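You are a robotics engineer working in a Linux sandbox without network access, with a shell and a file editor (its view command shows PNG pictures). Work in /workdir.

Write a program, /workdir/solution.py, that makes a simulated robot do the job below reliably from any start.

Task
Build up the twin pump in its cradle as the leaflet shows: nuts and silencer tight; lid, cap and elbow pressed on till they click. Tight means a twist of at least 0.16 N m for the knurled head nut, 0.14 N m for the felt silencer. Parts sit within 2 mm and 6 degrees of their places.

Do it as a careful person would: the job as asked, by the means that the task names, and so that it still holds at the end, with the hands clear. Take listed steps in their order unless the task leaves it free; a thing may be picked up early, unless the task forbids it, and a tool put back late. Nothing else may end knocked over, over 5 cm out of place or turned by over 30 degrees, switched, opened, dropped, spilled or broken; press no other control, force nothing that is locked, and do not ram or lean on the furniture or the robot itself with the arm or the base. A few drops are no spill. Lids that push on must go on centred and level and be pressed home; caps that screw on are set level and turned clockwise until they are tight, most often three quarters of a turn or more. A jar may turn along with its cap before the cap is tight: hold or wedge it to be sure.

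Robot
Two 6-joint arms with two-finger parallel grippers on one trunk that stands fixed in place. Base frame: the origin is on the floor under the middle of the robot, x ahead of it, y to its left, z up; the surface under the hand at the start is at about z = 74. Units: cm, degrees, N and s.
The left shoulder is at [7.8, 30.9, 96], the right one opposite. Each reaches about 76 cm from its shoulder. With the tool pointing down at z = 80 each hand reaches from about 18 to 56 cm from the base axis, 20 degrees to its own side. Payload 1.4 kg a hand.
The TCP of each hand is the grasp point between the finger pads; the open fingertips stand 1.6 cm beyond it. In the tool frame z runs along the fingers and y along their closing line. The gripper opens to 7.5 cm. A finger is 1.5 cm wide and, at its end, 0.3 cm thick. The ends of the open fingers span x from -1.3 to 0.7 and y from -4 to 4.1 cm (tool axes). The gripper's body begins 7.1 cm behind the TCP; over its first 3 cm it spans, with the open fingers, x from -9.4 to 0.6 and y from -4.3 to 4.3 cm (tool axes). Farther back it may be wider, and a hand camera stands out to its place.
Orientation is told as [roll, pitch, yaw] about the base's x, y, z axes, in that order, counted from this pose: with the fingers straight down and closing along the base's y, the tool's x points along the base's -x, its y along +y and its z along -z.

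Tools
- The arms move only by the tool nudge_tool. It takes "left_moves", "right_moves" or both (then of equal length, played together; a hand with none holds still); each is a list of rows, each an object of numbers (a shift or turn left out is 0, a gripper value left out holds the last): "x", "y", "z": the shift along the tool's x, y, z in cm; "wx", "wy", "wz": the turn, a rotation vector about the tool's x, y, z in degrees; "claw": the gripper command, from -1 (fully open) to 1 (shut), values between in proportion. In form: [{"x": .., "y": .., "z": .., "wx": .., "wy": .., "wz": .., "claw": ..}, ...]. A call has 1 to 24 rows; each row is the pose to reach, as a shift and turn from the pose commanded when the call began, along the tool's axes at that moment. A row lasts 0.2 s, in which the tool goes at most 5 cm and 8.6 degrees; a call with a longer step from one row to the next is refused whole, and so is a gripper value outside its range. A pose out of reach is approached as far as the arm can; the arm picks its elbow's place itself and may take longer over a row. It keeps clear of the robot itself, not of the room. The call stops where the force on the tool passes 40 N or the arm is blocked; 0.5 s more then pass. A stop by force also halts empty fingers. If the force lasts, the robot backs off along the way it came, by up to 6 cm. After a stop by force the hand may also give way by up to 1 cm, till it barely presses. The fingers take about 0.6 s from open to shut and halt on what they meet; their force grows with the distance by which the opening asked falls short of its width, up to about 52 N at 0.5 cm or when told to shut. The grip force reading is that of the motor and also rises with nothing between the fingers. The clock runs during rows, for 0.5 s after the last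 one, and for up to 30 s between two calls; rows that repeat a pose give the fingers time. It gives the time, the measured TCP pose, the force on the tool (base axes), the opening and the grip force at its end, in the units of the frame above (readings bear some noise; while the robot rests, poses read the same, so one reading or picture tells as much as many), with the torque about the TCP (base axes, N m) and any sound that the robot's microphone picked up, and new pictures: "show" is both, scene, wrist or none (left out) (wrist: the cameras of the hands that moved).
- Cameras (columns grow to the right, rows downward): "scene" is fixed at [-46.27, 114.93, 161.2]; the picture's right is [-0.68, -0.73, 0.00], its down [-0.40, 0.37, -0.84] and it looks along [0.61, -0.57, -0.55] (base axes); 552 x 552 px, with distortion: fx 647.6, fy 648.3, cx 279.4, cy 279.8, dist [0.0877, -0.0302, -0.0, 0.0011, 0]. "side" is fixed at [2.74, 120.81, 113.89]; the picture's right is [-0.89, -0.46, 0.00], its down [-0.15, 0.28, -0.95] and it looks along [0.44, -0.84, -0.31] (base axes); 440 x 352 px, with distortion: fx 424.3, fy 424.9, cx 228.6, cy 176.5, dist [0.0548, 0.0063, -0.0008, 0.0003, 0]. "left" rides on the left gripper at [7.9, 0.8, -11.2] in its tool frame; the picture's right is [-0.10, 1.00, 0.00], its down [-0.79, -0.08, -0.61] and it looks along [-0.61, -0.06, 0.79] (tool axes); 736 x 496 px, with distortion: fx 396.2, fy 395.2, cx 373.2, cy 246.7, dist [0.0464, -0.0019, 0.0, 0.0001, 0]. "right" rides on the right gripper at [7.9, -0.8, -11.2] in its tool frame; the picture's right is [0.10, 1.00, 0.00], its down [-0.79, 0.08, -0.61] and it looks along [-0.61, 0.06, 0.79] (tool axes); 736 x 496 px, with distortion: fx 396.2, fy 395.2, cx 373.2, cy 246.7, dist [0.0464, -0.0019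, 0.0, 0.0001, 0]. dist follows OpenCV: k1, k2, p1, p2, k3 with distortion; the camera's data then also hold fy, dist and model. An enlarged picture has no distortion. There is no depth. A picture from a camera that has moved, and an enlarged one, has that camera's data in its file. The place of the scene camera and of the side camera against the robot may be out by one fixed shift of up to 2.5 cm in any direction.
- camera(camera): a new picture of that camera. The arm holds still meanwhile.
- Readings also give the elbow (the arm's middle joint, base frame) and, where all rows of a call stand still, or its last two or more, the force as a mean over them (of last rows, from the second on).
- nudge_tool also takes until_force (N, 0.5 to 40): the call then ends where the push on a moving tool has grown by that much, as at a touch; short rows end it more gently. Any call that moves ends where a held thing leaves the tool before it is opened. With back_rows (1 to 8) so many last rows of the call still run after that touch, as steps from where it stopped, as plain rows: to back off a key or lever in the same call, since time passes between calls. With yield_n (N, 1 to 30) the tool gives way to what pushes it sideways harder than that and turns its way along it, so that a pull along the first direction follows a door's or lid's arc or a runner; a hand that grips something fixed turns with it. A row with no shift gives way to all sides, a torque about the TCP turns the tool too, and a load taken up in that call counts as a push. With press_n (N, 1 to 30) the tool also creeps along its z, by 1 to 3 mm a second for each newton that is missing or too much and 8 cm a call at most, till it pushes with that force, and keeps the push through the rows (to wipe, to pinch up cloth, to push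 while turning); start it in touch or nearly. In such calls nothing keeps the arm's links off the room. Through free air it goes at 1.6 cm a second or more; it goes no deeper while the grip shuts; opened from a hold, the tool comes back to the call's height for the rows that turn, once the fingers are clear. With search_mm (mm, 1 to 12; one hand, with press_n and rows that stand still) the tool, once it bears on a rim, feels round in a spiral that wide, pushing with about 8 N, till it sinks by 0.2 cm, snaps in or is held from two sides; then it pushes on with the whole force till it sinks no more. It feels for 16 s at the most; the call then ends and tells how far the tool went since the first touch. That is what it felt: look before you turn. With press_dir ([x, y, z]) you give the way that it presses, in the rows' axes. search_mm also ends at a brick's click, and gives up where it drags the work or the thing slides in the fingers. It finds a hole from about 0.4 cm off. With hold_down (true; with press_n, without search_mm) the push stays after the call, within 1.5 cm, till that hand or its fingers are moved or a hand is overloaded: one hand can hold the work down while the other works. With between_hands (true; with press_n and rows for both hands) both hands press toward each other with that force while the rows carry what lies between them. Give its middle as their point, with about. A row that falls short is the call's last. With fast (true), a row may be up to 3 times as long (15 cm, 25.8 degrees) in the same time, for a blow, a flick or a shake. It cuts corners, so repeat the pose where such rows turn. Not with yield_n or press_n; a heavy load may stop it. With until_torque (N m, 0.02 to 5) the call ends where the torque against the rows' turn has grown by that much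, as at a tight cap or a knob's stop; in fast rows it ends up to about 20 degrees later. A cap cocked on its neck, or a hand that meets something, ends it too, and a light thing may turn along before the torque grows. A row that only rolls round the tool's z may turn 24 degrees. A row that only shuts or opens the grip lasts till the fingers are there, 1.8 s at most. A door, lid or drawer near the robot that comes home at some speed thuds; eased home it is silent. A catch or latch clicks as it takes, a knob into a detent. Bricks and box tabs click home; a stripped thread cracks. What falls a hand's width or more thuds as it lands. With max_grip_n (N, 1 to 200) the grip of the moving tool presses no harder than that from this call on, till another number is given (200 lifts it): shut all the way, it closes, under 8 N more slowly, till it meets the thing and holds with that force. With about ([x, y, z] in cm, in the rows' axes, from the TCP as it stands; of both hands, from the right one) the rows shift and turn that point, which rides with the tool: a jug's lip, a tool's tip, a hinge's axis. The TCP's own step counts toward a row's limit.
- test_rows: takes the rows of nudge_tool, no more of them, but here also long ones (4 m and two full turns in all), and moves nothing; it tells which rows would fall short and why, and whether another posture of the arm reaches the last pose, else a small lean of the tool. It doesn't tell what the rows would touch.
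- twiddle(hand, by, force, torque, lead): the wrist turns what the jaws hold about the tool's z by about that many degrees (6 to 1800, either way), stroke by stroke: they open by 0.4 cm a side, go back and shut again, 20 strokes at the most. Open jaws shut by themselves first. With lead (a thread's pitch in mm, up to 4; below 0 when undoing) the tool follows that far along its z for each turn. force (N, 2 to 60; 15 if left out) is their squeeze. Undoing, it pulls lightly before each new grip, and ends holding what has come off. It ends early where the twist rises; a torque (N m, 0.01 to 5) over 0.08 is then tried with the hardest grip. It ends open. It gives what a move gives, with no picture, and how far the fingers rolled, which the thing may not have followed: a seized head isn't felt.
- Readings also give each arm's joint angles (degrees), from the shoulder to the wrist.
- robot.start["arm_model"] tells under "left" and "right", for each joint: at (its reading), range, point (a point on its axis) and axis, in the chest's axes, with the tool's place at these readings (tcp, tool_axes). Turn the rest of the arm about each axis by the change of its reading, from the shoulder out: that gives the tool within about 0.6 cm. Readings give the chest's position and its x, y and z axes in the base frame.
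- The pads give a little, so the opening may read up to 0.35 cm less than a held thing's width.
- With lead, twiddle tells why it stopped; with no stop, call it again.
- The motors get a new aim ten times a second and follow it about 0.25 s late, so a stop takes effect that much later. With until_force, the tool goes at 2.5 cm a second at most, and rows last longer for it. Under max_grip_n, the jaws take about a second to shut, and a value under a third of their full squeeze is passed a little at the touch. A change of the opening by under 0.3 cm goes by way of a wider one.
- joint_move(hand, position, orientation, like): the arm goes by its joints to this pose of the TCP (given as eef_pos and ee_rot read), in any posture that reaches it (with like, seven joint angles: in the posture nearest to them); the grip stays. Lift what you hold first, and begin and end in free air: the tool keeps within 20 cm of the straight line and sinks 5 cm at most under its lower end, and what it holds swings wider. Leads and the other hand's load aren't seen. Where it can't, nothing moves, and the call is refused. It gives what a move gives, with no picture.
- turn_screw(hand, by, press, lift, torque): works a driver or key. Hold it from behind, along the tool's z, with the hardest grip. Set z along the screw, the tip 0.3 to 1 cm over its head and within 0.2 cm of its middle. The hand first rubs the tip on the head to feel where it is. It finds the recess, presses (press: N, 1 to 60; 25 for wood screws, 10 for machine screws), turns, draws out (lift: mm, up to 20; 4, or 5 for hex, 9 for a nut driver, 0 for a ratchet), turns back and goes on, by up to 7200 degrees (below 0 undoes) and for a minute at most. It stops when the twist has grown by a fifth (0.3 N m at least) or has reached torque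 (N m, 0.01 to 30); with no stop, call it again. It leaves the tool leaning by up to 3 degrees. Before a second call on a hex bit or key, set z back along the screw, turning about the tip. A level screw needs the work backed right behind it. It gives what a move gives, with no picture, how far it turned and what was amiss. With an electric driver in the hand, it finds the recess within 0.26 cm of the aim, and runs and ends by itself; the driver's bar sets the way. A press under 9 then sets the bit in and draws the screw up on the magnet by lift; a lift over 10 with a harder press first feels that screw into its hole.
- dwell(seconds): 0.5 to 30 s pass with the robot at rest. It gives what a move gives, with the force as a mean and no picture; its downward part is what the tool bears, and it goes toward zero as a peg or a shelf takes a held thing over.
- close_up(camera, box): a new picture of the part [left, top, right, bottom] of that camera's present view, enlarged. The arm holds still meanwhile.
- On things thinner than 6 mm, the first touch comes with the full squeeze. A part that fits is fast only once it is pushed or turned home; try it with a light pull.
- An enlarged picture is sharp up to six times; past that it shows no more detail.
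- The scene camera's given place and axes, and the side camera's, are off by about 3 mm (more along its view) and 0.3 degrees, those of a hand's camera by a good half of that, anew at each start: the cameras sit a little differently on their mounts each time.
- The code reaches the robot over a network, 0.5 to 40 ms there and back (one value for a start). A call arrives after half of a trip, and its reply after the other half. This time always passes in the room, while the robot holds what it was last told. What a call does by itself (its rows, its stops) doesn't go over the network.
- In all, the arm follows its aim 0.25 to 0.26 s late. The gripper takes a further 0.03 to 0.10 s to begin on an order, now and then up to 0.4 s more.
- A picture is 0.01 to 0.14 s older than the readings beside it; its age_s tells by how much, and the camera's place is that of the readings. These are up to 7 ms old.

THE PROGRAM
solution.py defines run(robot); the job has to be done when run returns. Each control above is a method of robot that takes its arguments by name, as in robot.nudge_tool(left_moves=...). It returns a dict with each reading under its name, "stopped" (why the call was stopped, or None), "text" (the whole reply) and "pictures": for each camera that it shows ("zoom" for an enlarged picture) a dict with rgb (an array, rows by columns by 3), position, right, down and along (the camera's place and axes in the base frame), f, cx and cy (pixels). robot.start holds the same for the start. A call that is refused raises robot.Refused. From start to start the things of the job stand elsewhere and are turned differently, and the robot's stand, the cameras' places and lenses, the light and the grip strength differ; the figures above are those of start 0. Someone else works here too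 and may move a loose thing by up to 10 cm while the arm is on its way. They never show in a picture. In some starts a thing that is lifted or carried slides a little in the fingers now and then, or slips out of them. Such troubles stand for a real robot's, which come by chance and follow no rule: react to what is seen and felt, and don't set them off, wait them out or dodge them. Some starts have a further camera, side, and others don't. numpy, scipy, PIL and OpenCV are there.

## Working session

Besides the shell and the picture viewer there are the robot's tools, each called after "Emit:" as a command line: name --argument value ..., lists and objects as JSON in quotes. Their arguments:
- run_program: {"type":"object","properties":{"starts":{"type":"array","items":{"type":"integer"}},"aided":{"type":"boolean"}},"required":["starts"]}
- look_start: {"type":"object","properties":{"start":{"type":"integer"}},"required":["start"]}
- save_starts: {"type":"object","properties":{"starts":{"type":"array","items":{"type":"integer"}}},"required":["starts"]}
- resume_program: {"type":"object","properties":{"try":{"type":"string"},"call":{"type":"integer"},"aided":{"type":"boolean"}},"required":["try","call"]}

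Start 0 reads:
time_s: 0.0
left_eef_pos: [27.33, 42.51, 101.31]
left_ee_rot: [-0.2, 1.5, 0.3]
left_wrist_force: [0.3, 0.1, -0.9]
left_ft_torque: [-0.01, 0.04, -0.01]
left_width: 7.51
left_finger_force: 0.1
left_joint angles: [-25.7, 4.7, 0.0, 92.5, 84.3, 90.5, -25.4]
left_elbow: [9.79, 31.47, 122.22]
right_eef_pos: [39.65, -30.37, 88.48]
right_ee_rot: [-0.6, -0.1, 0.2]
right_wrist_force: [-0.5, -0.2, 1.1]
right_ft_torque: [0.01, -0.02, -0.04]
right_width: 7.49
right_finger_force: 0.1
right_joint angles: [-0.3, 26.6, 0.0, 93.5, 59.8, 90.6, -0.4]
right_elbow: [19.58, -29.82, 119.87]
chest position: [0.0, -0.0, 96.01]
chest axes: [[1.0, 0.0, 0.0], [0.0, 1.0, 0.0], [0.0, 0.0, 1.0]]
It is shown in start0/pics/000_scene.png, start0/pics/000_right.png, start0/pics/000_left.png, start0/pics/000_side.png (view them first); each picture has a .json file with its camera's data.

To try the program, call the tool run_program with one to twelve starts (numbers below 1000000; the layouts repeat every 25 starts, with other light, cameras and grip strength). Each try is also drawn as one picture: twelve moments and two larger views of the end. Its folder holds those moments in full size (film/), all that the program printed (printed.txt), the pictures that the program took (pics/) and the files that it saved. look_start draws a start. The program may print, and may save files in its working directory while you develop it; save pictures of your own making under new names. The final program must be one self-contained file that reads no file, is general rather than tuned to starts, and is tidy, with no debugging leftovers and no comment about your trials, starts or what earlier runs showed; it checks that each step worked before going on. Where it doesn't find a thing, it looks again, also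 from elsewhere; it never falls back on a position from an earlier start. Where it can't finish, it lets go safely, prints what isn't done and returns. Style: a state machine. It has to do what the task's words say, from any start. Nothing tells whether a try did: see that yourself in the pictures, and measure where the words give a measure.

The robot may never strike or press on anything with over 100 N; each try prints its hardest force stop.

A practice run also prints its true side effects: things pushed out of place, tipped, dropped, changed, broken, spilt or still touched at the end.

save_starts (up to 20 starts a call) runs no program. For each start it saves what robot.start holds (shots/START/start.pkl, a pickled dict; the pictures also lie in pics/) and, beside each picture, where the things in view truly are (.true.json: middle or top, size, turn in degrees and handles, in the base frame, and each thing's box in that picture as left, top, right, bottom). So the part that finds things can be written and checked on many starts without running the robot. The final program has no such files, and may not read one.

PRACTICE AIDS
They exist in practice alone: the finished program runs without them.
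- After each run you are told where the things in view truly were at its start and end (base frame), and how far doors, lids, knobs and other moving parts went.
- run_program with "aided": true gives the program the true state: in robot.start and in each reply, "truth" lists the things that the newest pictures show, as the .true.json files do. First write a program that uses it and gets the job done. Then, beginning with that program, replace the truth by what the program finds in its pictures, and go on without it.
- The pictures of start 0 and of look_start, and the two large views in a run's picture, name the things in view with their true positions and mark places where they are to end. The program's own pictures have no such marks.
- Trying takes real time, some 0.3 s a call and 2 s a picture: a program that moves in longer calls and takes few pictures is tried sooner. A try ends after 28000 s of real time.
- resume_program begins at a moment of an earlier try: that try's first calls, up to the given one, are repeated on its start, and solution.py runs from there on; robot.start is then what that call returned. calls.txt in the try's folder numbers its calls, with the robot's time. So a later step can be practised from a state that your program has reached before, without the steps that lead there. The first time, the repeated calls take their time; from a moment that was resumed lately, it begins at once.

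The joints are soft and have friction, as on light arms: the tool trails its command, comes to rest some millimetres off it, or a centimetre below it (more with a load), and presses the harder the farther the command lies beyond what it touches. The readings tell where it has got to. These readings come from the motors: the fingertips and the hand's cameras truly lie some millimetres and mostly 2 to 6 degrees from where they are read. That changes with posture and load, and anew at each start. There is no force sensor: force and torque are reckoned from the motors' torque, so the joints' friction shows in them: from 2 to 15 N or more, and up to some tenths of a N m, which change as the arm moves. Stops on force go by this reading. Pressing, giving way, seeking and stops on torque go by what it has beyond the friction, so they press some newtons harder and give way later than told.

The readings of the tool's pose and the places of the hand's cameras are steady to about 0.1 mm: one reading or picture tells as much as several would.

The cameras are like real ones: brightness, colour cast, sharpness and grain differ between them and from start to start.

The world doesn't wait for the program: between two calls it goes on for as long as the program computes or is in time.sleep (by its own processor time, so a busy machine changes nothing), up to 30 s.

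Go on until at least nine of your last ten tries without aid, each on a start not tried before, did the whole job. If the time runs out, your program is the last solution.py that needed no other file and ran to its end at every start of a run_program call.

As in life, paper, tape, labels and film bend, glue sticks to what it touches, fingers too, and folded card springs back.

```bash
cd /workdir; ls -laR . | head -100; nproc; free -g; python3 -V; pip list 2>/dev/null
```

```text
.:
total 16
drwxr-xr-x  4 agent agent 4096 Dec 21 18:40 .
drwxr-xr-x 22 root  root  4096 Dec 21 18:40 ..
drwxr-xr-x  2 agent agent 4096 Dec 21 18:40 pics
drwxr-xr-x  3 agent agent 4096 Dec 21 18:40 start0

./pics:
total 8
drwxr-xr-x 2 agent agent 4096 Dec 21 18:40 .
drwxr-xr-x 4 agent agent 4096 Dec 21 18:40 ..

./start0:
total 12
drwxr-xr-x 3 agent agent 4096 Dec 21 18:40 .
drwxr-xr-x 4 agent agent 4096 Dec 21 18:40 ..
drwxr-xr-x 2 agent agent 4096 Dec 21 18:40 pics

./start0/pics:
total 1420
drwxr-xr-x 2 agent agent   4096 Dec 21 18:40 .
drwxr-xr-x 3 agent agent   4096 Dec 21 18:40 ..
-rw-r--r-- 1 agent agent    272 Jan  1  1970 000_left.json
-rw-r--r-- 1 agent agent 422147 Jan  1  1970 000_left.png
-rw-r--r-- 1 agent agent    272 Jan  1  1970 000_right.json
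-rw-r--r-- 1 agent agent 379325 Jan  1  1970 000_right.png
-rw-r--r-- 1 agent agent    272 Jan  1  1970 000_scene.json
-rw-r--r-- 1 agent agent 397866 Jan  1  1970 000_scene.png
-rw-r--r-- 1 agent agent    275 Jan  1  1970 000_side.json
-rw-r--r-- 1 agent agent 219901 Jan  1  1970 000_side.png
2
               total        used        free      shared  buff/cache   available
Mem:               3           0           3           0           0           3
Swap:              0           0           0
Python 3.13.15
```

View /workdir/start0/pics/000_scene.png

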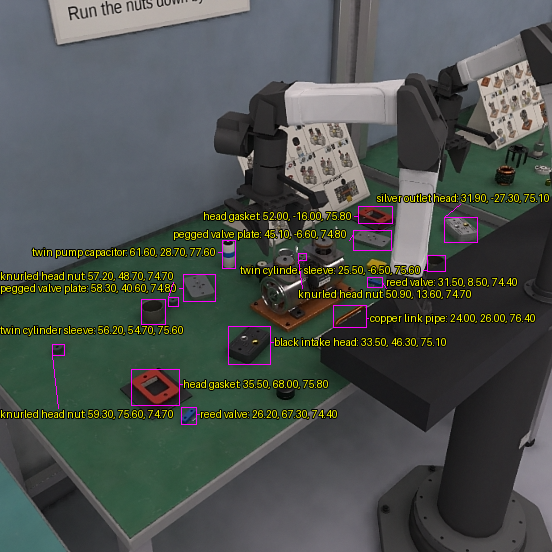

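View /workdir/start0/pics/000_right.png

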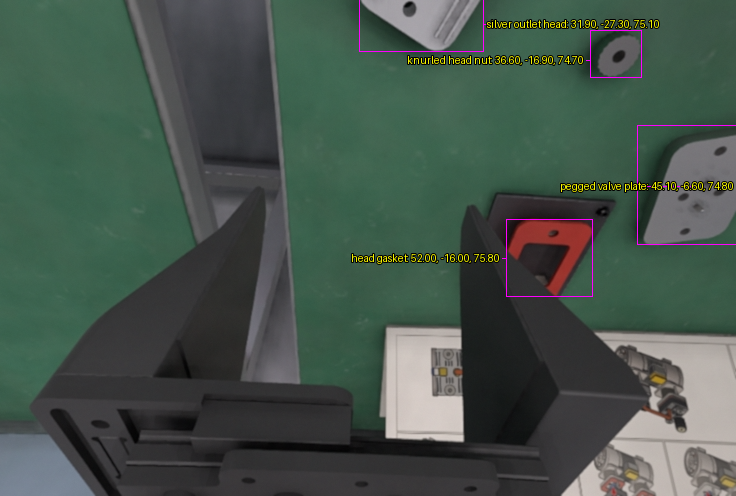

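View /workdir/start0/pics/000_left.png

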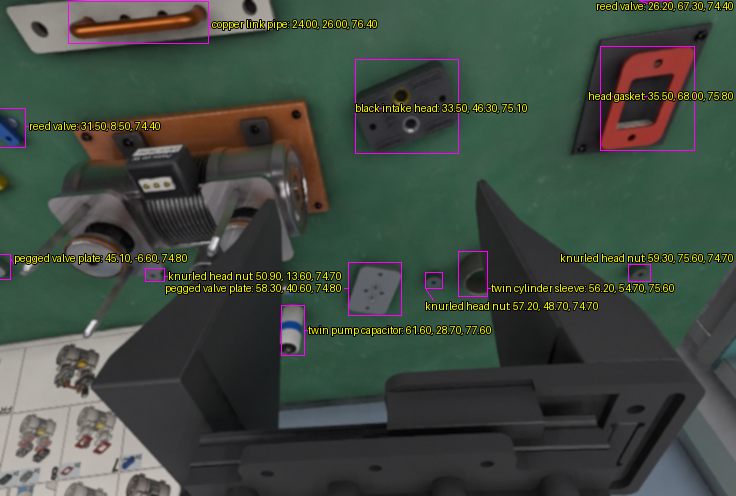

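View /workdir/start0/pics/000_side.png

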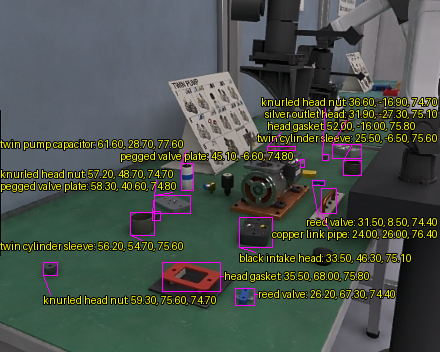

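Emit:
save_starts --starts '[0,1,2,3,4,5,6,7,8,9,10,11,12,13,14,15,16,17,18,19]'

```text
shots/0: start.pkl, pics/000_scene.true.json, pics/000_right.true.json, pics/000_left.true.json, pics/000_side.true.json
shots/1: start.pkl, pics/000_scene.true.json, pics/000_right.true.json, pics/000_left.true.json, pics/000_side.true.json
shots/2: start.pkl, pics/000_scene.true.json, pics/000_right.true.json, pics/000_left.true.json, pics/000_side.true.json
shots/3: start.pkl, pics/000_scene.true.json, pics/000_right.true.json, pics/000_left.true.json, pics/000_side.true.json
shots/4: start.pkl, pics/000_scene.true.json, pics/000_right.true.json, pics/000_left.true.json, pics/000_side.true.json
shots/5: start.pkl, pics/000_scene.true.json, pics/000_right.true.json, pics/000_left.true.json, pics/000_side.true.json
shots/6: start.pkl, pics/000_scene.true.json, pics/000_right.true.json, pics/000_left.true.json, pics/000_side.true.json
shots/7: start.pkl, pics/000_scene.true.json, pics/000_right.true.json, pics/000_left.true.json, pics/000_side.true.json
shots/8: start.pkl, pics/000_scene.true.json, pics/000_right.true.json, pics/000_left.true.json, pics/000_side.true.json
shots/9: start.pkl, pics/000_scene.true.json, pics/000_right.true.json, pics/000_left.true.json, pics/000_side.true.json
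shots/10: start.pkl, pics/000_scene.true.json, pics/000_right.true.json, pics/000_left.true.json, pics/000_side.true.json
shots/11: start.pkl, pics/000_scene.true.json, pics/000_right.true.json, pics/000_left.true.json, pics/000_side.true.json
shots/12: start.pkl, pics/000_scene.true.json, pics/000_right.true.json, pics/000_left.true.json, pics/000_side.true.json
shots/13: start.pkl, pics/000_scene.true.json, pics/000_right.true.json, pics/000_left.true.json, pics/000_side.true.json
shots/14: start.pkl, pics/000_scene.true.json, pics/000_right.true.json, pics/000_left.true.json, pics/000_side.true.json
shots/15: start.pkl, pics/000_scene.true.json, pics/000_right.true.json, pics/000_left.true.json, pics/000_side.true.json
shots/16: start.pkl, pics/000_scene.true.json, pics/000_right.true.json, pics/000_left.true.json, pics/000_side.true.json
shots/17: start.pkl, pics/000_scene.true.json, pics/000_right.true.json, pics/000_left.true.json, pics/000_side.true.json
shots/18: start.pkl, pics/000_scene.true.json, pics/000_right.true.json, pics/000_left.true.json, pics/000_side.true.json
shots/19: start.pkl, pics/000_scene.true.json, pics/000_right.true.json, pics/000_left.true.json, pics/000_side.true.json
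```

```bash
cd /workdir; cat start0/pics/*.json; python3 -c "
import numpy, scipy, cv2, PIL; print(numpy.__version__, scipy.__version__, cv2.__version__, PIL.__version__)"; python3 -c "
import pkgutil; print(sorted(m.name for m in pkgutil.iter_modules() if not m.name.startswith('_')))"; which gcc g++ cc clang; lscpu | head -30; df -h /workdir
```

```text
{"position": [19.86, 43.26, 112.76], "right": [0.0925, 0.9957, -0.0055], "down": [0.803, -0.0713, 0.5916], "along": [0.5886, -0.0591, -0.8062], "f": 396.2, "cx": 373.2, "cy": 246.7, "fy": 395.2, "dist": [0.0464, -0.0019, 0.0, 0.0001, 0], "model": "radial", "age_s": 0.045}{"position": [31.79, -31.01, 99.84], "right": [-0.1004, 0.9949, -0.0105], "down": [0.7863, 0.0858, 0.6118], "along": [0.6096, 0.0531, -0.7909], "f": 396.2, "cx": 373.2, "cy": 246.7, "fy": 395.2, "dist": [0.0464, -0.0019, 0.0, 0.0001, 0], "model": "radial", "age_s": 0.032}{"position": [-46.27, 114.93, 161.2], "right": [-0.6786, -0.7345, 0.0], "down": [-0.403, 0.3723, -0.836], "along": [0.6141, -0.5673, -0.5487], "f": 647.6, "cx": 279.4, "cy": 279.8, "fy": 648.3, "dist": [0.0877, -0.0302, -0.0, 0.0011, 0], "model": "radial", "age_s": 0.048}{"position": [2.74, 120.81, 113.89], "right": [-0.8863, -0.4631, 0.0], "down": [-0.1457, 0.2788, -0.9492], "along": [0.4396, -0.8413, -0.3146], "f": 424.3, "cx": 228.6, "cy": 176.5, "fy": 424.9, "dist": [0.0548, 0.0063, -0.0008, 0.0003, 0], "model": "radial", "age_s": 0.049}2.3.5 1.16.1 4.12.0 12.3.0
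['OpenGL', 'PIL', 'abc', 'absl', 'antigravity', 'argparse', 'array', 'ast', 'asyncio', 'base64', 'bdb', 'binascii', 'bisect', 'bz2', 'cProfile', 'calendar', 'cmath', 'cmd', 'code', 'codecs', 'codeop', 'collections', 'colorsys', 'compileall', 'concurrent', 'configparser', 'contextlib', 'contextvars', 'copy', 'copyreg', 'csv', 'ctypes', 'curses', 'cv2', 'dataclasses', 'datetime', 'dbm', 'decimal', 'difflib', 'dis', 'doctest', 'email', 'encodings', 'ensurepip', 'enum', 'etils', 'fcntl', 'filecmp', 'fileinput', 'fnmatch', 'fractions', 'fsspec', 'ftplib', 'functools', 'genericpath', 'getopt', 'getpass', 'gettext', 'glfw', 'glob', 'graphlib', 'grp', 'gzip', 'hashlib', 'heapq', 'hmac', 'html', 'http', 'idlelib', 'imaplib', 'importlib', 'importlib_resources', 'inspect', 'io', 'ipaddress', 'json', 'keyword', 'linecache', 'locale', 'logging', 'lzma', 'mailbox', 'math', 'mimetypes', 'mmap', 'modulefinder', 'mujoco', 'multiprocessing', 'netrc', 'ntpath', 'nturl2path', 'numbers', 'numpy', 'opcode', 'operator', 'optparse', 'os', 'pathlib', 'pdb', 'pickle', 'pickletools', 'pkgutil', 'platform', 'plistlib', 'poplib', 'posixpath', 'pprint', 'profile', 'pstats', 'pty', 'py_compile', 'pyclbr', 'pydoc', 'pydoc_data', 'pyexpat', 'queue', 'quopri', 'random', 're', 'readline', 'reprlib', 'resource', 'rlcompleter', 'robot_link', 'runpy', 'sched', 'scipy', 'secrets', 'select', 'selectors', 'shelve', 'shlex', 'shutil', 'signal', 'site', 'smtplib', 'socket', 'socketserver', 'sqlite3', 'sre_compile', 'sre_constants', 'sre_parse', 'ssl', 'stat', 'statistics', 'string', 'stringprep', 'struct', 'subprocess', 'symtable', 'sysconfig', 'syslog', 'tabnanny', 'tarfile', 'tempfile', 'termios', 'test', 'textwrap', 'this', 'threading', 'timeit', 'tkinter', 'token', 'tokenize', 'tomllib', 'trace', 'traceback',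 'tracemalloc', 'tty', 'turtle', 'turtledemo', 'types', 'typing', 'typing_extensions', 'unicodedata', 'unittest', 'urllib', 'uuid', 'venv', 'warnings', 'wave', 'weakref', 'webbrowser', 'wsgiref', 'xml', 'xmlrpc', 'xxlimited', 'xxlimited_35', 'xxsubtype', 'zipapp', 'zipfile', 'zipimport', 'zipp', 'zlib', 'zoneinfo']
Filesystem      Size  Used Avail Use% Mounted on
/dev/vda        252G  1.4G   80G   2% /which: no gcc in (/usr/local/sbin:/usr/local/bin:/usr/sbin:/usr/bin:/sbin:/bin)
which: no g++ in (/usr/local/sbin:/usr/local/bin:/usr/sbin:/usr/bin:/sbin:/bin)
which: no cc in (/usr/local/sbin:/usr/local/bin:/usr/sbin:/usr/bin:/sbin:/bin)
which: no clang in (/usr/local/sbin:/usr/local/bin:/usr/sbin:/usr/bin:/sbin:/bin)
bash: lscpu: command not found
```

Emit:
save_starts --starts '[20,21,22,23,24]'

```text
shots/20: start.pkl, pics/000_scene.true.json, pics/000_right.true.json, pics/000_left.true.json, pics/000_side.true.json
shots/21: start.pkl, pics/000_scene.true.json, pics/000_right.true.json, pics/000_left.true.json, pics/000_side.true.json
shots/22: start.pkl, pics/000_scene.true.json, pics/000_right.true.json, pics/000_left.true.json, pics/000_side.true.json
shots/23: start.pkl, pics/000_scene.true.json, pics/000_right.true.json, pics/000_left.true.json, pics/000_side.true.json
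shots/24: start.pkl, pics/000_scene.true.json, pics/000_right.true.json, pics/000_left.true.json, pics/000_side.true.json
```

```bash
cd /workdir; ls -R shots/0; python3 -c "
import pickle, pprint
s=pickle.load(open('shots/0/start.pkl','rb'))
for k,v in s.items():
    if k=='pictures':
        for c,p in v.items():
            print(c,{a:(b.shape if a=='rgb' else b) for a,b in p.items()})
    else: print(k, v)
"; cat shots/0/pics/000_scene.true.json
```

```text
shots/0:
pics
start.pkl

shots/0/pics:
000_left.json
000_left.png
000_left.true.json
000_right.json
000_right.png
000_right.true.json
000_scene.json
000_scene.png
000_scene.true.json
000_side.json
000_side.png
000_side.true.json
stopped None
text time_s: 0.0
left_eef_pos: [27.33, 42.51, 101.31]
left_ee_rot: [-0.2, 1.5, 0.3]
left_wrist_force: [0.3, 0.1, -0.9]
left_ft_torque: [-0.01, 0.04, -0.01]
left_width: 7.51
left_finger_force: 0.1
left_joint angles: [-25.7, 4.7, 0.0, 92.5, 84.3, 90.5, -25.4]
left_elbow: [9.79, 31.47, 122.22]
right_eef_pos: [39.65, -30.37, 88.48]
right_ee_rot: [-0.6, -0.1, 0.2]
right_wrist_force: [-0.5, -0.2, 1.1]
right_ft_torque: [0.01, -0.02, -0.04]
right_width: 7.49
right_finger_force: 0.1
right_joint angles: [-0.3, 26.6, 0.0, 93.5, 59.8, 90.6, -0.4]
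right_elbow: [19.58, -29.82, 119.87]
chest position: [0.0, -0.0, 96.01]
chest axes: [[1.0, 0.0, 0.0], [0.0, 1.0, 0.0], [0.0, 0.0, 1.0]]
time_s 0.0
left_eef_pos [27.33, 42.51, 101.31]
left_ee_rot [-0.2, 1.5, 0.3]
left_wrist_force [0.3, 0.1, -0.9]
left_ft_torque [-0.01, 0.04, -0.01]
left_width 7.51
left_finger_force 0.1
left_joint angles [-25.7, 4.7, 0.0, 92.5, 84.3, 90.5, -25.4]
left_elbow [9.79, 31.47, 122.22]
right_eef_pos [39.65, -30.37, 88.48]
right_ee_rot [-0.6, -0.1, 0.2]
right_wrist_force [-0.5, -0.2, 1.1]
right_ft_torque [0.01, -0.02, -0.04]
right_width 7.49
right_finger_force 0.1
right_joint angles [-0.3, 26.6, 0.0, 93.5, 59.8, 90.6, -0.4]
right_elbow [19.58, -29.82, 119.87]
chest position [0.0, -0.0, 96.01]
chest axes [[1.0, 0.0, 0.0], [0.0, 1.0, 0.0], [0.0, 0.0, 1.0]]
scene {'position': array([-46.27, 114.93, 161.2 ]), 'right': array([-0.6786, -0.7345,  0.    ]), 'down': array([-0.403 ,  0.3723, -0.836 ]), 'along': array([ 0.6141, -0.5673, -0.5487]), 'f': 647.6, 'cx': 279.4, 'cy': 279.8, 'fy': 648.3, 'dist': array([ 0.0877, -0.0302, -0.    ,  0.0011,  0.    ]), 'model': 'radial', 'age_s': 0.048, 'rgb': (552, 552, 3)}
right {'position': array([ 31.79, -31.01,  99.84]), 'right': array([-0.1004,  0.9949, -0.0105]), 'down': array([0.7863, 0.0858, 0.6118]), 'along': array([ 0.6096,  0.0531, -0.7909]), 'f': 396.2, 'cx': 373.2, 'cy': 246.7, 'fy': 395.2, 'dist': array([ 0.0464, -0.0019,  0.    ,  0.0001,  0.    ]), 'model': 'radial', 'age_s': 0.032, 'rgb': (496, 736, 3)}
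left {'position': array([ 19.86,  43.26, 112.76]), 'right': array([ 0.0925,  0.9957, -0.0055]), 'down': array([ 0.803 , -0.0713,  0.5916]), 'along': array([ 0.5886, -0.0591, -0.8062]), 'f': 396.2, 'cx': 373.2, 'cy': 246.7, 'fy': 395.2, 'dist': array([ 0.0464, -0.0019,  0.    ,  0.0001,  0.    ]), 'model': 'radial', 'age_s': 0.045, 'rgb': (496, 736, 3)}
side {'position': array([  2.74, 120.81, 113.89]), 'right': array([-0.8863, -0.4631,  0.    ]), 'down': array([-0.1457,  0.2788, -0.9492]), 'along': array([ 0.4396, -0.8413, -0.3146]), 'f': 424.3, 'cx': 228.6, 'cy': 176.5, 'fy': 424.9, 'dist': array([ 0.0548,  0.0063, -0.0008,  0.0003,  0.    ]), 'model': 'radial', 'age_s': 0.049, 'rgb': (352, 440, 3)}
arm_model {'left': {'at': [-25.66, 4.69, 0.0, 92.46, 84.26, 90.47, -25.38], 'range': [[-148.0, 173.0], [-88.0, 118.0], [0.0, 0.0], [2.0, 175.0], [-88.0, 88.0], [2.0, 178.0], [-118.0, 118.0]], 'point': [[6.0, 30.0, -4.09], [7.8, 30.86, 0.0], [7.8, 30.86, 0.0], [9.75, 31.8, 26.31], [32.33, 42.65, 29.22], [35.73, 44.28, 21.72], [32.08, 42.56, 18.29]], 'axis': [[0.0, 0.0, -1.0], [-0.4331, 0.9014, 0.0], [0.0, 0.0, 0.0], [-0.4331, 0.9014, 0.0], [-0.4331, 0.9014, 0.0], [0.9011, 0.4329, -0.0246], [0.0257, 0.0033, 0.9997]], 'slides': [False, False, False, False, False, False, False], 'tcp': [27.34, 42.5, 5.31], 'tool_axes': [[-0.9997, -0.0048, 0.0257], [-0.0048, 1.0, -0.0032], [-0.0257, -0.0033, -0.9997]]}, 'right': {'at': [-0.29, 26.62, 0.0, 93.47, 59.85, 90.62, -0.44], 'range': [[-148.0, 173.0], [-88.0, 118.0], [0.0, 0.0], [2.0, 175.0], [-88.0, 88.0], [2.0, 178.0], [-118.0, 118.0]], 'point': [[6.0, -30.0, -4.09], [8.0, -30.01, 0.0], [8.0, -30.01, 0.0], [19.83, -30.07, 23.6], [44.04, -30.19, 16.51], [47.99, -30.21, 9.12], [44.05, -30.23, 5.58]], 'axis': [[0.0, 0.0, 1.0], [0.005, 1.0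, 0.0], [0.0, 0.0, 0.0], [0.005, 1.0, 0.0], [0.005, 1.0, 0.0], [-1.0, 0.005, -0.0012], [0.0011, -0.0108, -0.9999]], 'slides': [False, False, False, False, False, False, False], 'tcp': [39.66, -30.38, -7.52], 'tool_axes': [[-1.0, -0.0026, -0.0011], [-0.0026, 0.9999, -0.0108], [0.0011, -0.0108, -0.9999]]}}
{"time_s": 0.0, "things": [{"name": "twin cylinder sleeve", "centre": [56.2, 54.7, 75.6], "size": [5.0, 5.0, 3.2], "yaw": 103.0, "tilt": 0, "foot_top_z": [74.0, 77.2], "box": [141, 299, 165, 324]}, {"name": "pegged valve plate", "centre": [58.3, 40.6, 74.8], "size": [5.6, 8.8, 1.7], "yaw": 69.0, "tilt": 0, "foot_top_z": [74.0, 75.7], "box": [183, 274, 215, 301]}, {"name": "reed valve", "centre": [26.2, 67.3, 74.4], "size": [3.0, 3.4, 0.8], "yaw": 17.0, "tilt": 0, "foot_top_z": [74.0, 74.8], "box": [181, 407, 196, 424]}, {"name": "head gasket", "centre": [35.5, 68.0, 75.8], "size": [5.6, 8.8, 0.3], "yaw": -90.0, "tilt": 0, "foot_top_z": [75.7, 76.0], "box": [131, 369, 179, 405]}, {"name": "black intake head", "centre": [33.5, 46.3, 75.1], "size": [5.6, 8.8, 2.2], "yaw": -164.0, "tilt": 0, "foot_top_z": [74.0, 76.2], "box": [228, 326, 270, 364]}, {"name": "twin cylinder sleeve", "centre": [25.5, -6.5, 75.6], "size": [5.0, 5.0, 3.2], "yaw": -122.0, "tilt": 0, "foot_top_z": [74.0, 77.2], "box": [427, 255, 445, 271]}, {"name": "pegged valve plate", "centre": [45.1, -6.6, 74.8], "size": [5.6, 8.8, 1.7], "yaw": -75.0, "tilt": 0, "foot_top_z": [74.0, 75.7], "box": [353, 230, 391, 250]}, {"name": "reed valve", "centre": [31.5, 8.5, 74.4], "size": [3.0, 3.4, 0.8], "yaw": -76.0, "tilt": 0, "foot_top_z": [74.0, 74.8], "box": [367, 277, 382, 287]}, {"name": "head gasket", "centre": [52.0, -16.0, 75.8], "size": [5.6, 8.8, 0.3], "yaw": -90.0, "tilt": 0, "foot_top_z": [75.7, 76.0], "box":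 [358, 206, 392, 223]}, {"name": "silver outlet head", "centre": [31.9, -27.3, 75.1], "size": [5.6, 8.8, 2.2], "yaw": 65.0, "tilt": 0, "foot_top_z": [74.0, 76.2], "box": [444, 217, 477, 242]}, {"name": "copper link pipe", "centre": [24.0, 26.0, 76.4], "size": [10.1, 1.0, 4.3], "yaw": -90.0, "tilt": 0, "foot_top_z": [74.3, 78.6], "box": [333, 305, 366, 327]}, {"name": "twin pump capacitor", "centre": [61.6, 28.7, 77.6], "size": [3.0, 3.0, 7.1], "yaw": -36.0, "tilt": 0, "foot_top_z": [74.0, 81.1], "box": [222, 240, 235, 268]}, {"name": "knurled head nut", "centre": [57.2, 48.7, 74.7], "size": [2.1, 2.1, 1.4], "yaw": 30.0, "tilt": 0, "foot_top_z": [74.0, 75.4], "box": [168, 297, 178, 306]}, {"name": "knurled head nut", "centre": [59.3, 75.6, 74.7], "size": [2.1, 2.1, 1.4], "yaw": -131.0, "tilt": 0, "foot_top_z": [74.0, 75.4], "box": [52, 344, 64, 355]}, {"name": "knurled head nut", "centre": [50.9, 13.6, 74.7], "size": [2.1, 2.1, 1.4], "yaw": 96.0, "tilt": 0, "foot_top_z": [74.0, 75.4], "box": [298, 253, 306, 260]}, {"name": "knurled head nut", "centre": [36.6, -16.9, 74.7], "size": [2.1, 2.1, 1.4], "yaw": 35.0, "tilt": 0, "foot_top_z": [74.0, 75.4]}]}
```

```bash
cd /workdir; python3 -c "
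import json,glob
for s in range(25):
    print('--- start',s)
    seen=[]
    for c in ['scene','left','right','side']:
        try: t=json.load(open(f'shots/{s}/pics/000_{c}.true.json'))
        except Exception as e: print('no',c); continue
        for th in t['things']:
            k=(th['name'],tuple(th['centre']))
            if k in seen: continue
            seen.append(k)
            if s<3: print(c, th)
    print(len(seen))
"
python3 -c "
from PIL import Image
ims=[Image.open(f'/workdir/shots/{s}/pics/000_scene.png') for s in range(6)]
W=Image.new('RGB',(552*3,552*2))
for i,im in enumerate(ims): W.paste(im,((i%3)*552,(i//3)*552))
W.save('/tmp/m.png')
"
```

```text
--- start 0
scene {'name': 'twin cylinder sleeve', 'centre': [56.2, 54.7, 75.6], 'size': [5.0, 5.0, 3.2], 'yaw': 103.0, 'tilt': 0, 'foot_top_z': [74.0, 77.2], 'box': [141, 299, 165, 324]}
scene {'name': 'pegged valve plate', 'centre': [58.3, 40.6, 74.8], 'size': [5.6, 8.8, 1.7], 'yaw': 69.0, 'tilt': 0, 'foot_top_z': [74.0, 75.7], 'box': [183, 274, 215, 301]}
scene {'name': 'reed valve', 'centre': [26.2, 67.3, 74.4], 'size': [3.0, 3.4, 0.8], 'yaw': 17.0, 'tilt': 0, 'foot_top_z': [74.0, 74.8], 'box': [181, 407, 196, 424]}
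scene {'name': 'head gasket', 'centre': [35.5, 68.0, 75.8], 'size': [5.6, 8.8, 0.3], 'yaw': -90.0, 'tilt': 0, 'foot_top_z': [75.7, 76.0], 'box': [131, 369, 179, 405]}
scene {'name': 'black intake head', 'centre': [33.5, 46.3, 75.1], 'size': [5.6, 8.8, 2.2], 'yaw': -164.0, 'tilt': 0, 'foot_top_z': [74.0, 76.2], 'box': [228, 326, 270, 364]}
scene {'name': 'twin cylinder sleeve', 'centre': [25.5, -6.5, 75.6], 'size': [5.0, 5.0, 3.2], 'yaw': -122.0, 'tilt': 0, 'foot_top_z': [74.0, 77.2], 'box': [427, 255, 445, 271]}
scene {'name': 'pegged valve plate', 'centre': [45.1, -6.6, 74.8], 'size': [5.6, 8.8, 1.7], 'yaw': -75.0, 'tilt': 0, 'foot_top_z': [74.0, 75.7], 'box': [353, 230, 391, 250]}
scene {'name': 'reed valve', 'centre': [31.5, 8.5, 74.4], 'size': [3.0, 3.4, 0.8], 'yaw': -76.0, 'tilt': 0, 'foot_top_z': [74.0, 74.8], 'box': [367, 277, 382, 287]}
scene {'name': 'head gasket', 'centre': [52.0, -16.0, 75.8], 'size': [5.6, 8.8, 0.3], 'yaw': -90.0, 'tilt': 0, 'foot_top_z': [75.7, 76.0], 'box': [358, 206, 392, 223]}
scene {'name': 'silver outlet head', 'centre': [31.9, -27.3, 75.1], 'size': [5.6, 8.8, 2.2], 'yaw': 65.0, 'tilt': 0, 'foot_top_z': [74.0, 76.2], 'box': [444, 217, 477, 242]}
scene {'name': 'copper link pipe', 'centre': [24.0, 26.0, 76.4], 'size': [10.1, 1.0, 4.3], 'yaw': -90.0, 'tilt': 0, 'foot_top_z': [74.3, 78.6], 'box': [333, 305, 366, 327]}
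scene {'name': 'twin pump capacitor', 'centre': [61.6, 28.7, 77.6], 'size': [3.0, 3.0, 7.1], 'yaw': -36.0, 'tilt': 0, 'foot_top_z': [74.0, 81.1], 'box': [222, 240, 235, 268]}
scene {'name': 'knurled head nut', 'centre': [57.2, 48.7, 74.7], 'size': [2.1, 2.1, 1.4], 'yaw': 30.0, 'tilt': 0, 'foot_top_z': [74.0, 75.4], 'box': [168, 297, 178, 306]}
scene {'name': 'knurled head nut', 'centre': [59.3, 75.6, 74.7], 'size': [2.1, 2.1, 1.4], 'yaw': -131.0, 'tilt': 0, 'foot_top_z': [74.0, 75.4], 'box': [52, 344, 64, 355]}
scene {'name': 'knurled head nut', 'centre': [50.9, 13.6, 74.7], 'size': [2.1, 2.1, 1.4], 'yaw': 96.0, 'tilt': 0, 'foot_top_z': [74.0, 75.4], 'box': [298, 253, 306, 260]}
scene {'name': 'knurled head nut', 'centre': [36.6, -16.9, 74.7], 'size': [2.1, 2.1, 1.4], 'yaw': 35.0, 'tilt': 0, 'foot_top_z': [74.0, 75.4]}
16
--- start 1
scene {'name': 'twin cylinder sleeve', 'centre': [27.2, 52.3, 75.6], 'size': [5.0, 5.0, 3.2], 'yaw': -96.0, 'tilt': 0, 'foot_top_z': [74.0, 77.2], 'box': [383, 305, 407, 329]}
scene {'name': 'pegged valve plate', 'centre': [42.8, 60.3, 74.8], 'size': [5.6, 8.8, 1.7], 'yaw': -50.0, 'tilt': 0, 'foot_top_z': [74.0, 75.7], 'box': [353, 361, 383, 405]}
scene {'name': 'reed valve', 'centre': [55.3, 63.8, 74.4], 'size': [3.0, 3.4, 0.8], 'yaw': -93.0, 'tilt': 0, 'foot_top_z': [74.0, 74.8], 'box': [328, 424, 343, 438]}
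scene {'name': 'head gasket', 'centre': [40.5, 73.0, 75.8], 'size': [5.6, 8.8, 0.3], 'yaw': -90.0, 'tilt': 0, 'foot_top_z': [75.7, 76.0], 'box': [395, 402, 442, 447]}
scene {'name': 'black intake head', 'centre': [64.3, 55.6, 75.1], 'size': [5.6, 8.8, 2.2], 'yaw': -94.0, 'tilt': 0, 'foot_top_z': [74.0, 76.2], 'box': [256, 402, 301, 446]}
scene {'name': 'twin cylinder sleeve', 'centre': [49.2, 8.7, 75.6], 'size': [5.0, 5.0, 3.2], 'yaw': 58.0, 'tilt': 0, 'foot_top_z': [74.0, 77.2], 'box': [209, 229, 229, 251]}
scene {'name': 'pegged valve plate', 'centre': [39.0, 11.7, 74.8], 'size': [5.6, 8.8, 1.7], 'yaw': 13.0, 'tilt': 0, 'foot_top_z': [74.0, 75.7], 'box': [240, 216, 275, 245]}
scene {'name': 'reed valve', 'centre': [61.7, 20.9, 74.4], 'size': [3.0, 3.4, 0.8], 'yaw': -109.0, 'tilt': 0, 'foot_top_z': [74.0, 74.8], 'box': [197, 296, 212, 307]}
scene {'name': 'head gasket', 'centre': [57.0, -11.0, 75.8], 'size': [5.6, 8.8, 0.3], 'yaw': -90.0, 'tilt': 0, 'foot_top_z': [75.7, 76.0], 'box': [138, 191, 174, 218]}
scene {'name': 'silver outlet head', 'centre': [31.5, -6.4, 75.1], 'size': [5.6, 8.8, 2.2], 'yaw': -24.0, 'tilt': 0, 'foot_top_z': [74.0, 76.2], 'box': [231, 160, 255, 190]}
scene {'name': 'copper link pipe', 'centre': [29.0, 31.0, 76.4], 'size': [10.1, 1.0, 4.3], 'yaw': -90.0, 'tilt': 0, 'foot_top_z': [74.3, 78.6], 'box': [319, 242, 346, 273]}
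scene {'name': 'twin pump capacitor', 'centre': [28.1, 73.3, 77.6], 'size': [3.0, 3.0, 7.1], 'yaw': -70.0, 'tilt': 0, 'foot_top_z': [74.0, 81.1], 'box': [451, 377, 475, 399]}
scene {'name': 'knurled head nut', 'centre': [53.8, 37.4, 74.7], 'size': [2.1, 2.1, 1.4], 'yaw': 66.0, 'tilt': 0, 'foot_top_z': [74.0, 75.4], 'box': [264, 328, 273, 337]}
scene {'name': 'knurled head nut', 'centre': [54.7, 70.2, 74.7], 'size': [2.1, 2.1, 1.4], 'yaw': 128.0, 'tilt': 0, 'foot_top_z': [74.0, 75.4], 'box': [353, 449, 364, 460]}
scene {'name': 'knurled head nut', 'centre': [43.2, -24.8, 74.7], 'size': [2.1, 2.1, 1.4], 'yaw': -86.0, 'tilt': 0, 'foot_top_z': [74.0, 75.4], 'box': [171, 150, 178, 158]}
scene {'name': 'knurled head nut', 'centre': [52.1, -21.6, 74.7], 'size': [2.1, 2.1, 1.4], 'yaw': 115.0, 'tilt': 0, 'foot_top_z': [74.0, 75.4], 'box': [149, 171, 157, 178]}
16
--- start 2
scene {'name': 'twin cylinder sleeve', 'centre': [60.2, 43.5, 75.6], 'size': [5.0, 5.0, 3.2], 'yaw': 71.0, 'tilt': 0, 'foot_top_z': [74.0, 77.2], 'box': [213, 372, 244, 409]}
scene {'name': 'pegged valve plate', 'centre': [61.8, 26.3, 74.8], 'size': [5.6, 8.8, 1.7], 'yaw': 43.0, 'tilt': 0, 'foot_top_z': [74.0, 75.7], 'box': [155, 310, 207, 345]}
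scene {'name': 'reed valve', 'centre': [24.1, 63.9, 74.4], 'size': [3.0, 3.4, 0.8], 'yaw': 94.0, 'tilt': 0, 'foot_top_z': [74.0, 74.8], 'box': [465, 384, 485, 401]}
scene {'name': 'head gasket', 'centre': [40.5, 63.0, 75.8], 'size': [5.6, 8.8, 0.3], 'yaw': -90.0, 'tilt': 0, 'foot_top_z': [75.7, 76.0], 'box': [364, 404, 427, 456]}
scene {'name': 'black intake head', 'centre': [49.4, 49.6, 75.1], 'size': [5.6, 8.8, 2.2], 'yaw': 129.0, 'tilt': 0, 'foot_top_z': [74.0, 76.2], 'box': [279, 363, 325, 420]}
scene {'name': 'twin cylinder sleeve', 'centre': [60.7, 11.4, 75.6], 'size': [5.0, 5.0, 3.2], 'yaw': -19.0, 'tilt': 0, 'foot_top_z': [74.0, 77.2], 'box': [143, 257, 170, 285]}
scene {'name': 'pegged valve plate', 'centre': [41.0, 2.5, 74.8], 'size': [5.6, 8.8, 1.7], 'yaw': -96.0, 'tilt': 0, 'foot_top_z': [74.0, 75.7], 'box': [204, 207, 228, 232]}
scene {'name': 'reed valve', 'centre': [26.6, 7.2, 74.4], 'size': [3.0, 3.4, 0.8], 'yaw': 57.0, 'tilt': 0, 'foot_top_z': [74.0, 74.8], 'box': [283, 206, 297, 215]}
scene {'name': 'head gasket', 'centre': [57.0, -21.0, 75.8], 'size': [5.6, 8.8, 0.3], 'yaw': -90.0, 'tilt': 0, 'foot_top_z': [75.7, 76.0], 'box': [101, 169, 142, 192]}
scene {'name': 'silver outlet head', 'centre': [26.8, -19.9, 75.1], 'size': [5.6, 8.8, 2.2], 'yaw': 62.0, 'tilt': 0, 'foot_top_z': [74.0, 76.2], 'box': [219, 139, 253, 159]}
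scene {'name': 'copper link pipe', 'centre': [29.0, 21.0, 76.4], 'size': [10.1, 1.0, 4.3], 'yaw': -90.0, 'tilt': 0, 'foot_top_z': [74.3, 78.6], 'box': [300, 225, 327, 261]}
scene {'name': 'twin pump capacitor', 'centre': [63.1, 62.2, 77.6], 'size': [3.0, 3.0, 7.1], 'yaw': 97.0, 'tilt': 0, 'foot_top_z': [74.0, 81.1], 'box': [256, 476, 278, 514]}
scene {'name': 'knurled head nut', 'centre': [31.8, 34.2, 74.7], 'size': [2.1, 2.1, 1.4], 'yaw': 147.0, 'tilt': 0, 'foot_top_z': [74.0, 75.4], 'box': [331, 287, 342, 298]}
scene {'name': 'knurled head nut', 'centre': [54.1, 60.6, 74.7], 'size': [2.1, 2.1, 1.4], 'yaw': 68.0, 'tilt': 0, 'foot_top_z': [74.0, 75.4], 'box': [307, 453, 321, 468]}
scene {'name': 'knurled head nut', 'centre': [57.6, 0.5, 74.7], 'size': [2.1, 2.1, 1.4], 'yaw': -123.0, 'tilt': 0, 'foot_top_z': [74.0, 75.4], 'box': [147, 232, 158, 242]}
scene {'name': 'knurled head nut', 'centre': [47.7, -6.4, 74.7], 'size': [2.1, 2.1, 1.4], 'yaw': 75.0, 'tilt': 0, 'foot_top_z': [74.0, 75.4], 'box': [177, 200, 187, 209]}
16
--- start 3
16
--- start 4
16
--- start 5
16
--- start 6
16
--- start 7
16
--- start 8
16
--- start 9
16
--- start 10
16
--- start 11
16
--- start 12
16
--- start 13
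16
--- start 14
16
--- start 15
16
--- start 16
16
--- start 17
16
--- start 18
16
--- start 19
16
--- start 20
16
--- start 21
16
--- start 22
16
--- start 23
16
--- start 24
16
```

View /tmp/m.png

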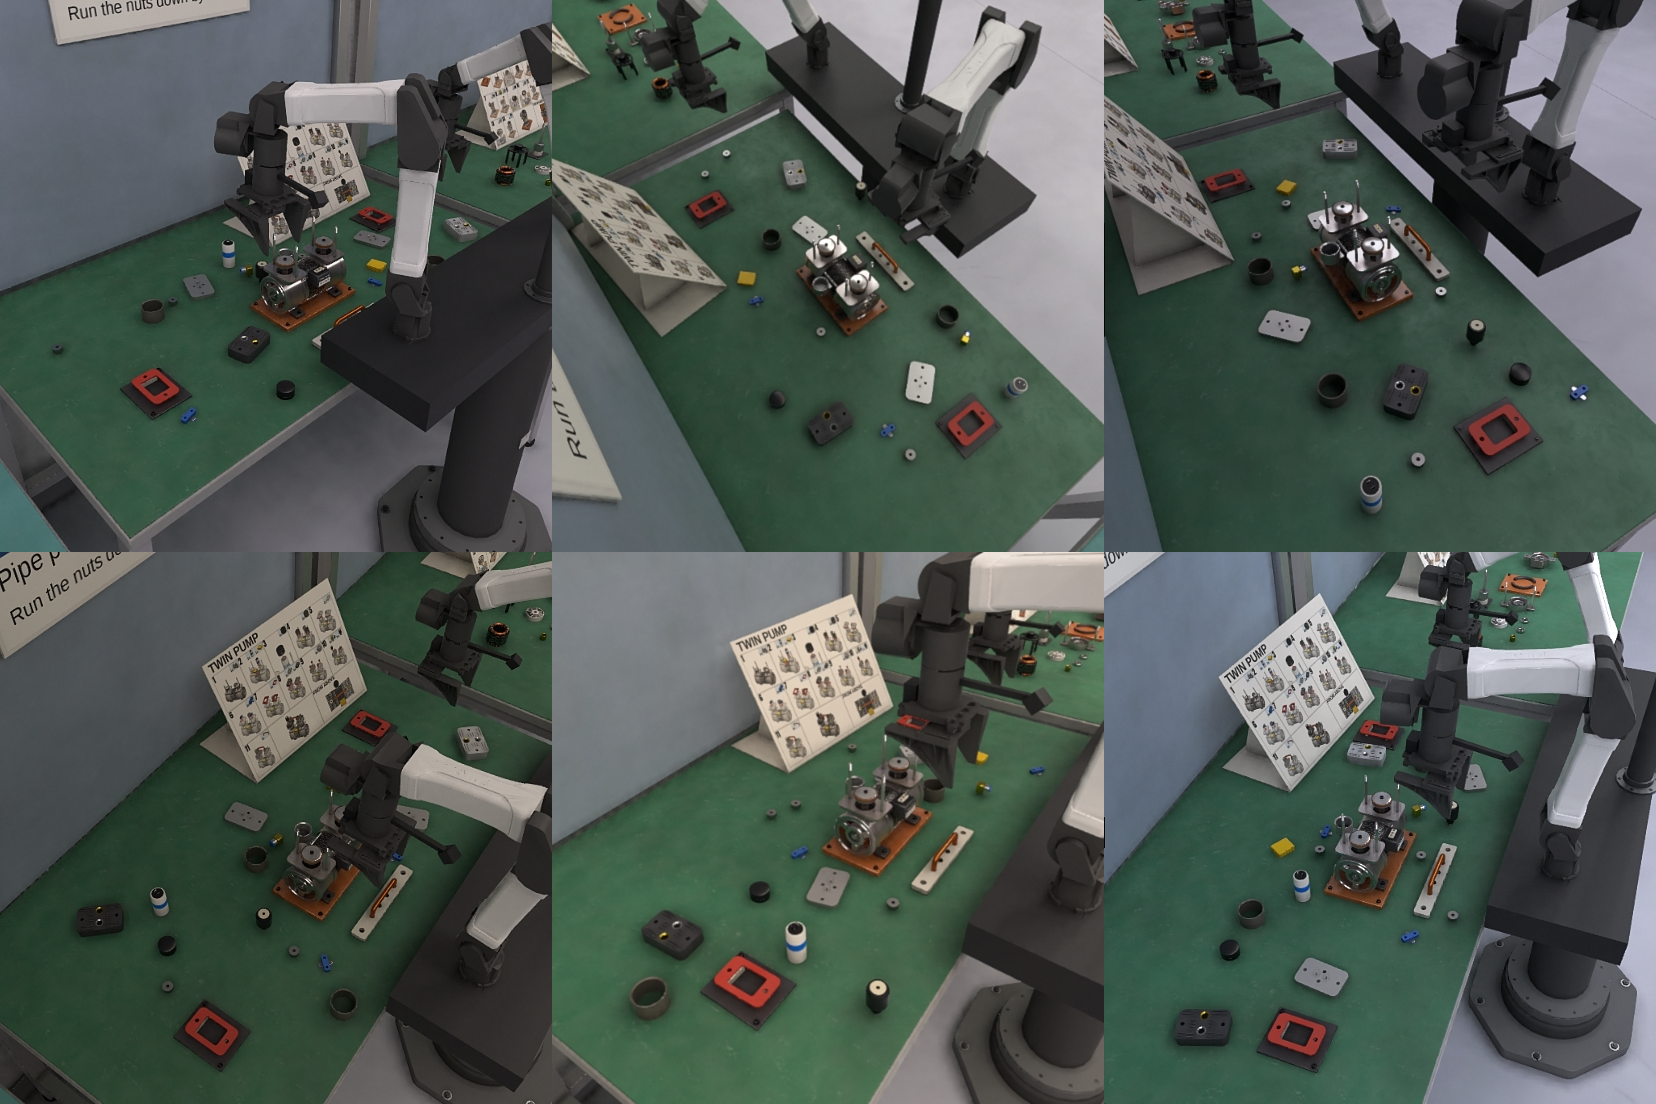

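```bash
cd /workdir; cat > solution.py <<'E'
import numpy as np, cv2
def run(robot):
    print([m for m in dir(robot) if not m.startswith('_')])
    for box in ([170,30,350,225],[180,40,270,130],[250,40,340,130],[180,110,270,200],[250,100,340,190],[200,150,290,240],[260,190,400,330],[0,0,150,150]):
        r=robot.close_up(camera='scene',box=box)
        p=r['pictures']['zoom']
        print({k:(v.shape if k=='rgb' else v) for k,v in p.items()})
    print(r['text'])
    print(r.get('truth'))
    print(robot.start.get('truth'))
E
```

```text
(no output)
```

Emit:
run_program --starts '[4]' --aided true

```text
start 4: the program ran to its end; ended at 0 s after 8 calls; force stops 0; side effects: none; picture: runs/003_start4/film.png
truly, at the start (base frame, cm): twin cylinder sleeve middle [50.2, 72.6, 75.6], turned -46.0 degrees; pegged valve plate middle [42.4, 39.4, 74.8], turned -164.0 degrees; reed valve middle [52.4, 34.9, 74.4], turned -16.0 degrees; head gasket middle [40.6, 62.9, 75.8], turned -88.0 degrees; black intake head middle [56.7, 62.6, 75.1], turned 93.0 degrees; twin cylinder sleeve middle [40.1, 3.4, 75.6], turned -1.0 degrees; pegged valve plate middle [48.9, 3.6, 74.8], turned -95.0 degrees; reed valve middle [24.9, -18.3, 74.4], turned -35.0 degrees; head gasket middle [57.0, -21.0, 75.8], turned -90.0 degrees; silver outlet head middle [49.9, -9.3, 75.1], turned -41.0 degrees; copper link pipe middle [29.0, 21.0, 76.4], turned -90.0 degrees; twin pump capacitor middle [38.2, 54.2, 77.6], turned 82.0 degrees; knurled head nut middle [64.0, 28.9, 74.7], turned 43.0 degrees; knurled head nut middle [30.9, 36.8, 74.7], turned 120.0 degrees; knurled head nut middle [64.6, -2.6, 74.7], turned 93.0 degrees; knurled head nut middle [61.8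, 23.5, 74.7], turned -139.0 degrees
truly, at the end (base frame, cm): twin cylinder sleeve middle [50.2, 72.6, 75.6], turned -46.0 degrees; pegged valve plate middle [42.4, 39.4, 74.8], turned -164.0 degrees; reed valve middle [52.4, 34.9, 74.4], turned -16.0 degrees; head gasket middle [40.6, 62.9, 75.8], turned -88.0 degrees; black intake head middle [56.7, 62.6, 75.1], turned 93.0 degrees; twin cylinder sleeve middle [40.1, 3.4, 75.6], turned -1.0 degrees; pegged valve plate middle [48.9, 3.6, 74.8], turned -95.0 degrees; reed valve middle [24.9, -18.3, 74.4], turned -35.0 degrees; head gasket middle [57.0, -21.0, 75.8], turned -90.0 degrees; silver outlet head middle [49.9, -9.3, 75.1], turned -41.0 degrees; copper link pipe middle [29.0, 21.0, 76.4], turned -90.0 degrees; twin pump capacitor middle [38.2, 54.2, 77.6], turned 82.0 degrees; knurled head nut middle [64.0, 28.9, 74.7], turned 43.0 degrees; knurled head nut middle [30.9, 36.8, 74.7], turned 120.0 degrees; knurled head nut middle [64.6, -2.6, 74.7], turned 93.0 degrees; knurled head nut middle [61.8, 23.5, 74.7], turned -139.0 degrees
p_z': [74.0, 75.4]}, {'name': 'knurled head nut', 'centre': [64.6, -2.6, 74.7], 'size': [2.1, 2.1, 1.4], 'yaw': 93.0, 'tilt': 0, 'foot_top_z': [74.0, 75.4]}, {'name': 'knurled head nut', 'centre': [61.8, 23.5, 74.7], 'size': [2.1, 2.1, 1.4], 'yaw': -139.0, 'tilt': 0, 'foot_top_z': [74.0, 75.4]}]
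[{'name': 'twin cylinder sleeve', 'centre': [50.2, 72.6, 75.6], 'size': [5.0, 5.0, 3.2], 'yaw': -46.0, 'tilt': 0, 'foot_top_z': [74.0, 77.2]}, {'name': 'pegged valve plate', 'centre': [42.4, 39.4, 74.8], 'size': [5.6, 8.8, 1.7], 'yaw': -164.0, 'tilt': 0, 'foot_top_z': [74.0, 75.7]}, {'name': 'reed valve', 'centre': [52.4, 34.9, 74.4], 'size': [3.0, 3.4, 0.8], 'yaw': -16.0, 'tilt': 0, 'foot_top_z': [74.0, 74.8]}, {'name': 'head gasket', 'centre': [40.6, 62.9, 75.8], 'size': [5.6, 8.8, 0.3], 'yaw': -88.0, 'tilt': 0, 'foot_top_z': [75.7, 76.0]}, {'name': 'black intake head', 'centre': [56.7, 62.6, 75.1], 'size': [5.6, 8.8, 2.2], 'yaw': 93.0, 'tilt': 0, 'foot_top_z': [74.0, 76.2]}, {'name': 'twin cylinder sleeve', 'centre': [40.1, 3.4, 75.6], 'size': [5.0, 5.0, 3.2], 'yaw': -1.0, 'tilt': 0, 'foot_top_z': [74.0, 77.2]}, {'name': 'pegged valve plate', 'centre': [48.9, 3.6, 74.8], 'size': [5.6, 8.8, 1.7], 'yaw': -95.0, 'tilt': 0, 'foot_top_z': [74.0, 75.7]}, {'name': 'reed valve', 'centre': [24.9, -18.3, 74.4], 'size': [3.0, 3.4, 0.8], 'yaw': -35.0, 'tilt': 0, 'foot_top_z': [74.0, 74.8]}, {'name': 'head gasket', 'centre': [57.0, -21.0, 75.8], 'size': [5.6, 8.8, 0.3], 'yaw': -90.0, 'tilt': 0, 'foot_top_z': [75.7, 76.0]}, {'name': 'silver outlet head', 'centre': [49.9, -9.3, 75.1], 'size': [5.6, 8.8, 2.2], 'yaw': -41.0, 'tilt': 0, 'foot_top_z': [74.0, 76.2]}, {'name': 'copper link pipe', 'centre': [29.0, 21.0, 76.4], 'size': [10.1, 1.0, 4.3], 'yaw': -90.0, 'tilt': 0, 'foot_top_z': [74.3, 78.6]}, {'name': 'twin pump capacitor', 'centre': [38.2, 54.2, 77.6], 'size': [3.0, 3.0, 7.1], 'yaw': 82.0, 'tilt': 0, 'foot_top_z': [74.0, 81.1]}, {'name': 'knurled head nut', 'centre': [64.0, 28.9, 74.7], 'size': [2.1, 2.1, 1.4], 'yaw': 43.0, 'tilt': 0, 'foot_top_z': [74.0, 75.4]}, {'name': 'knurled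 head nut', 'centre': [30.9, 36.8, 74.7], 'size': [2.1, 2.1, 1.4], 'yaw': 120.0, 'tilt': 0, 'foot_top_z': [74.0, 75.4]}, {'name': 'knurled head nut', 'centre': [64.6, -2.6, 74.7], 'size': [2.1, 2.1, 1.4], 'yaw': 93.0, 'tilt': 0, 'foot_top_z': [74.0, 75.4]}, {'name': 'knurled head nut', 'centre': [61.8, 23.5, 74.7], 'size': [2.1, 2.1, 1.4], 'yaw': -139.0, 'tilt': 0, 'foot_top_z': [74.0, 75.4]}]
```

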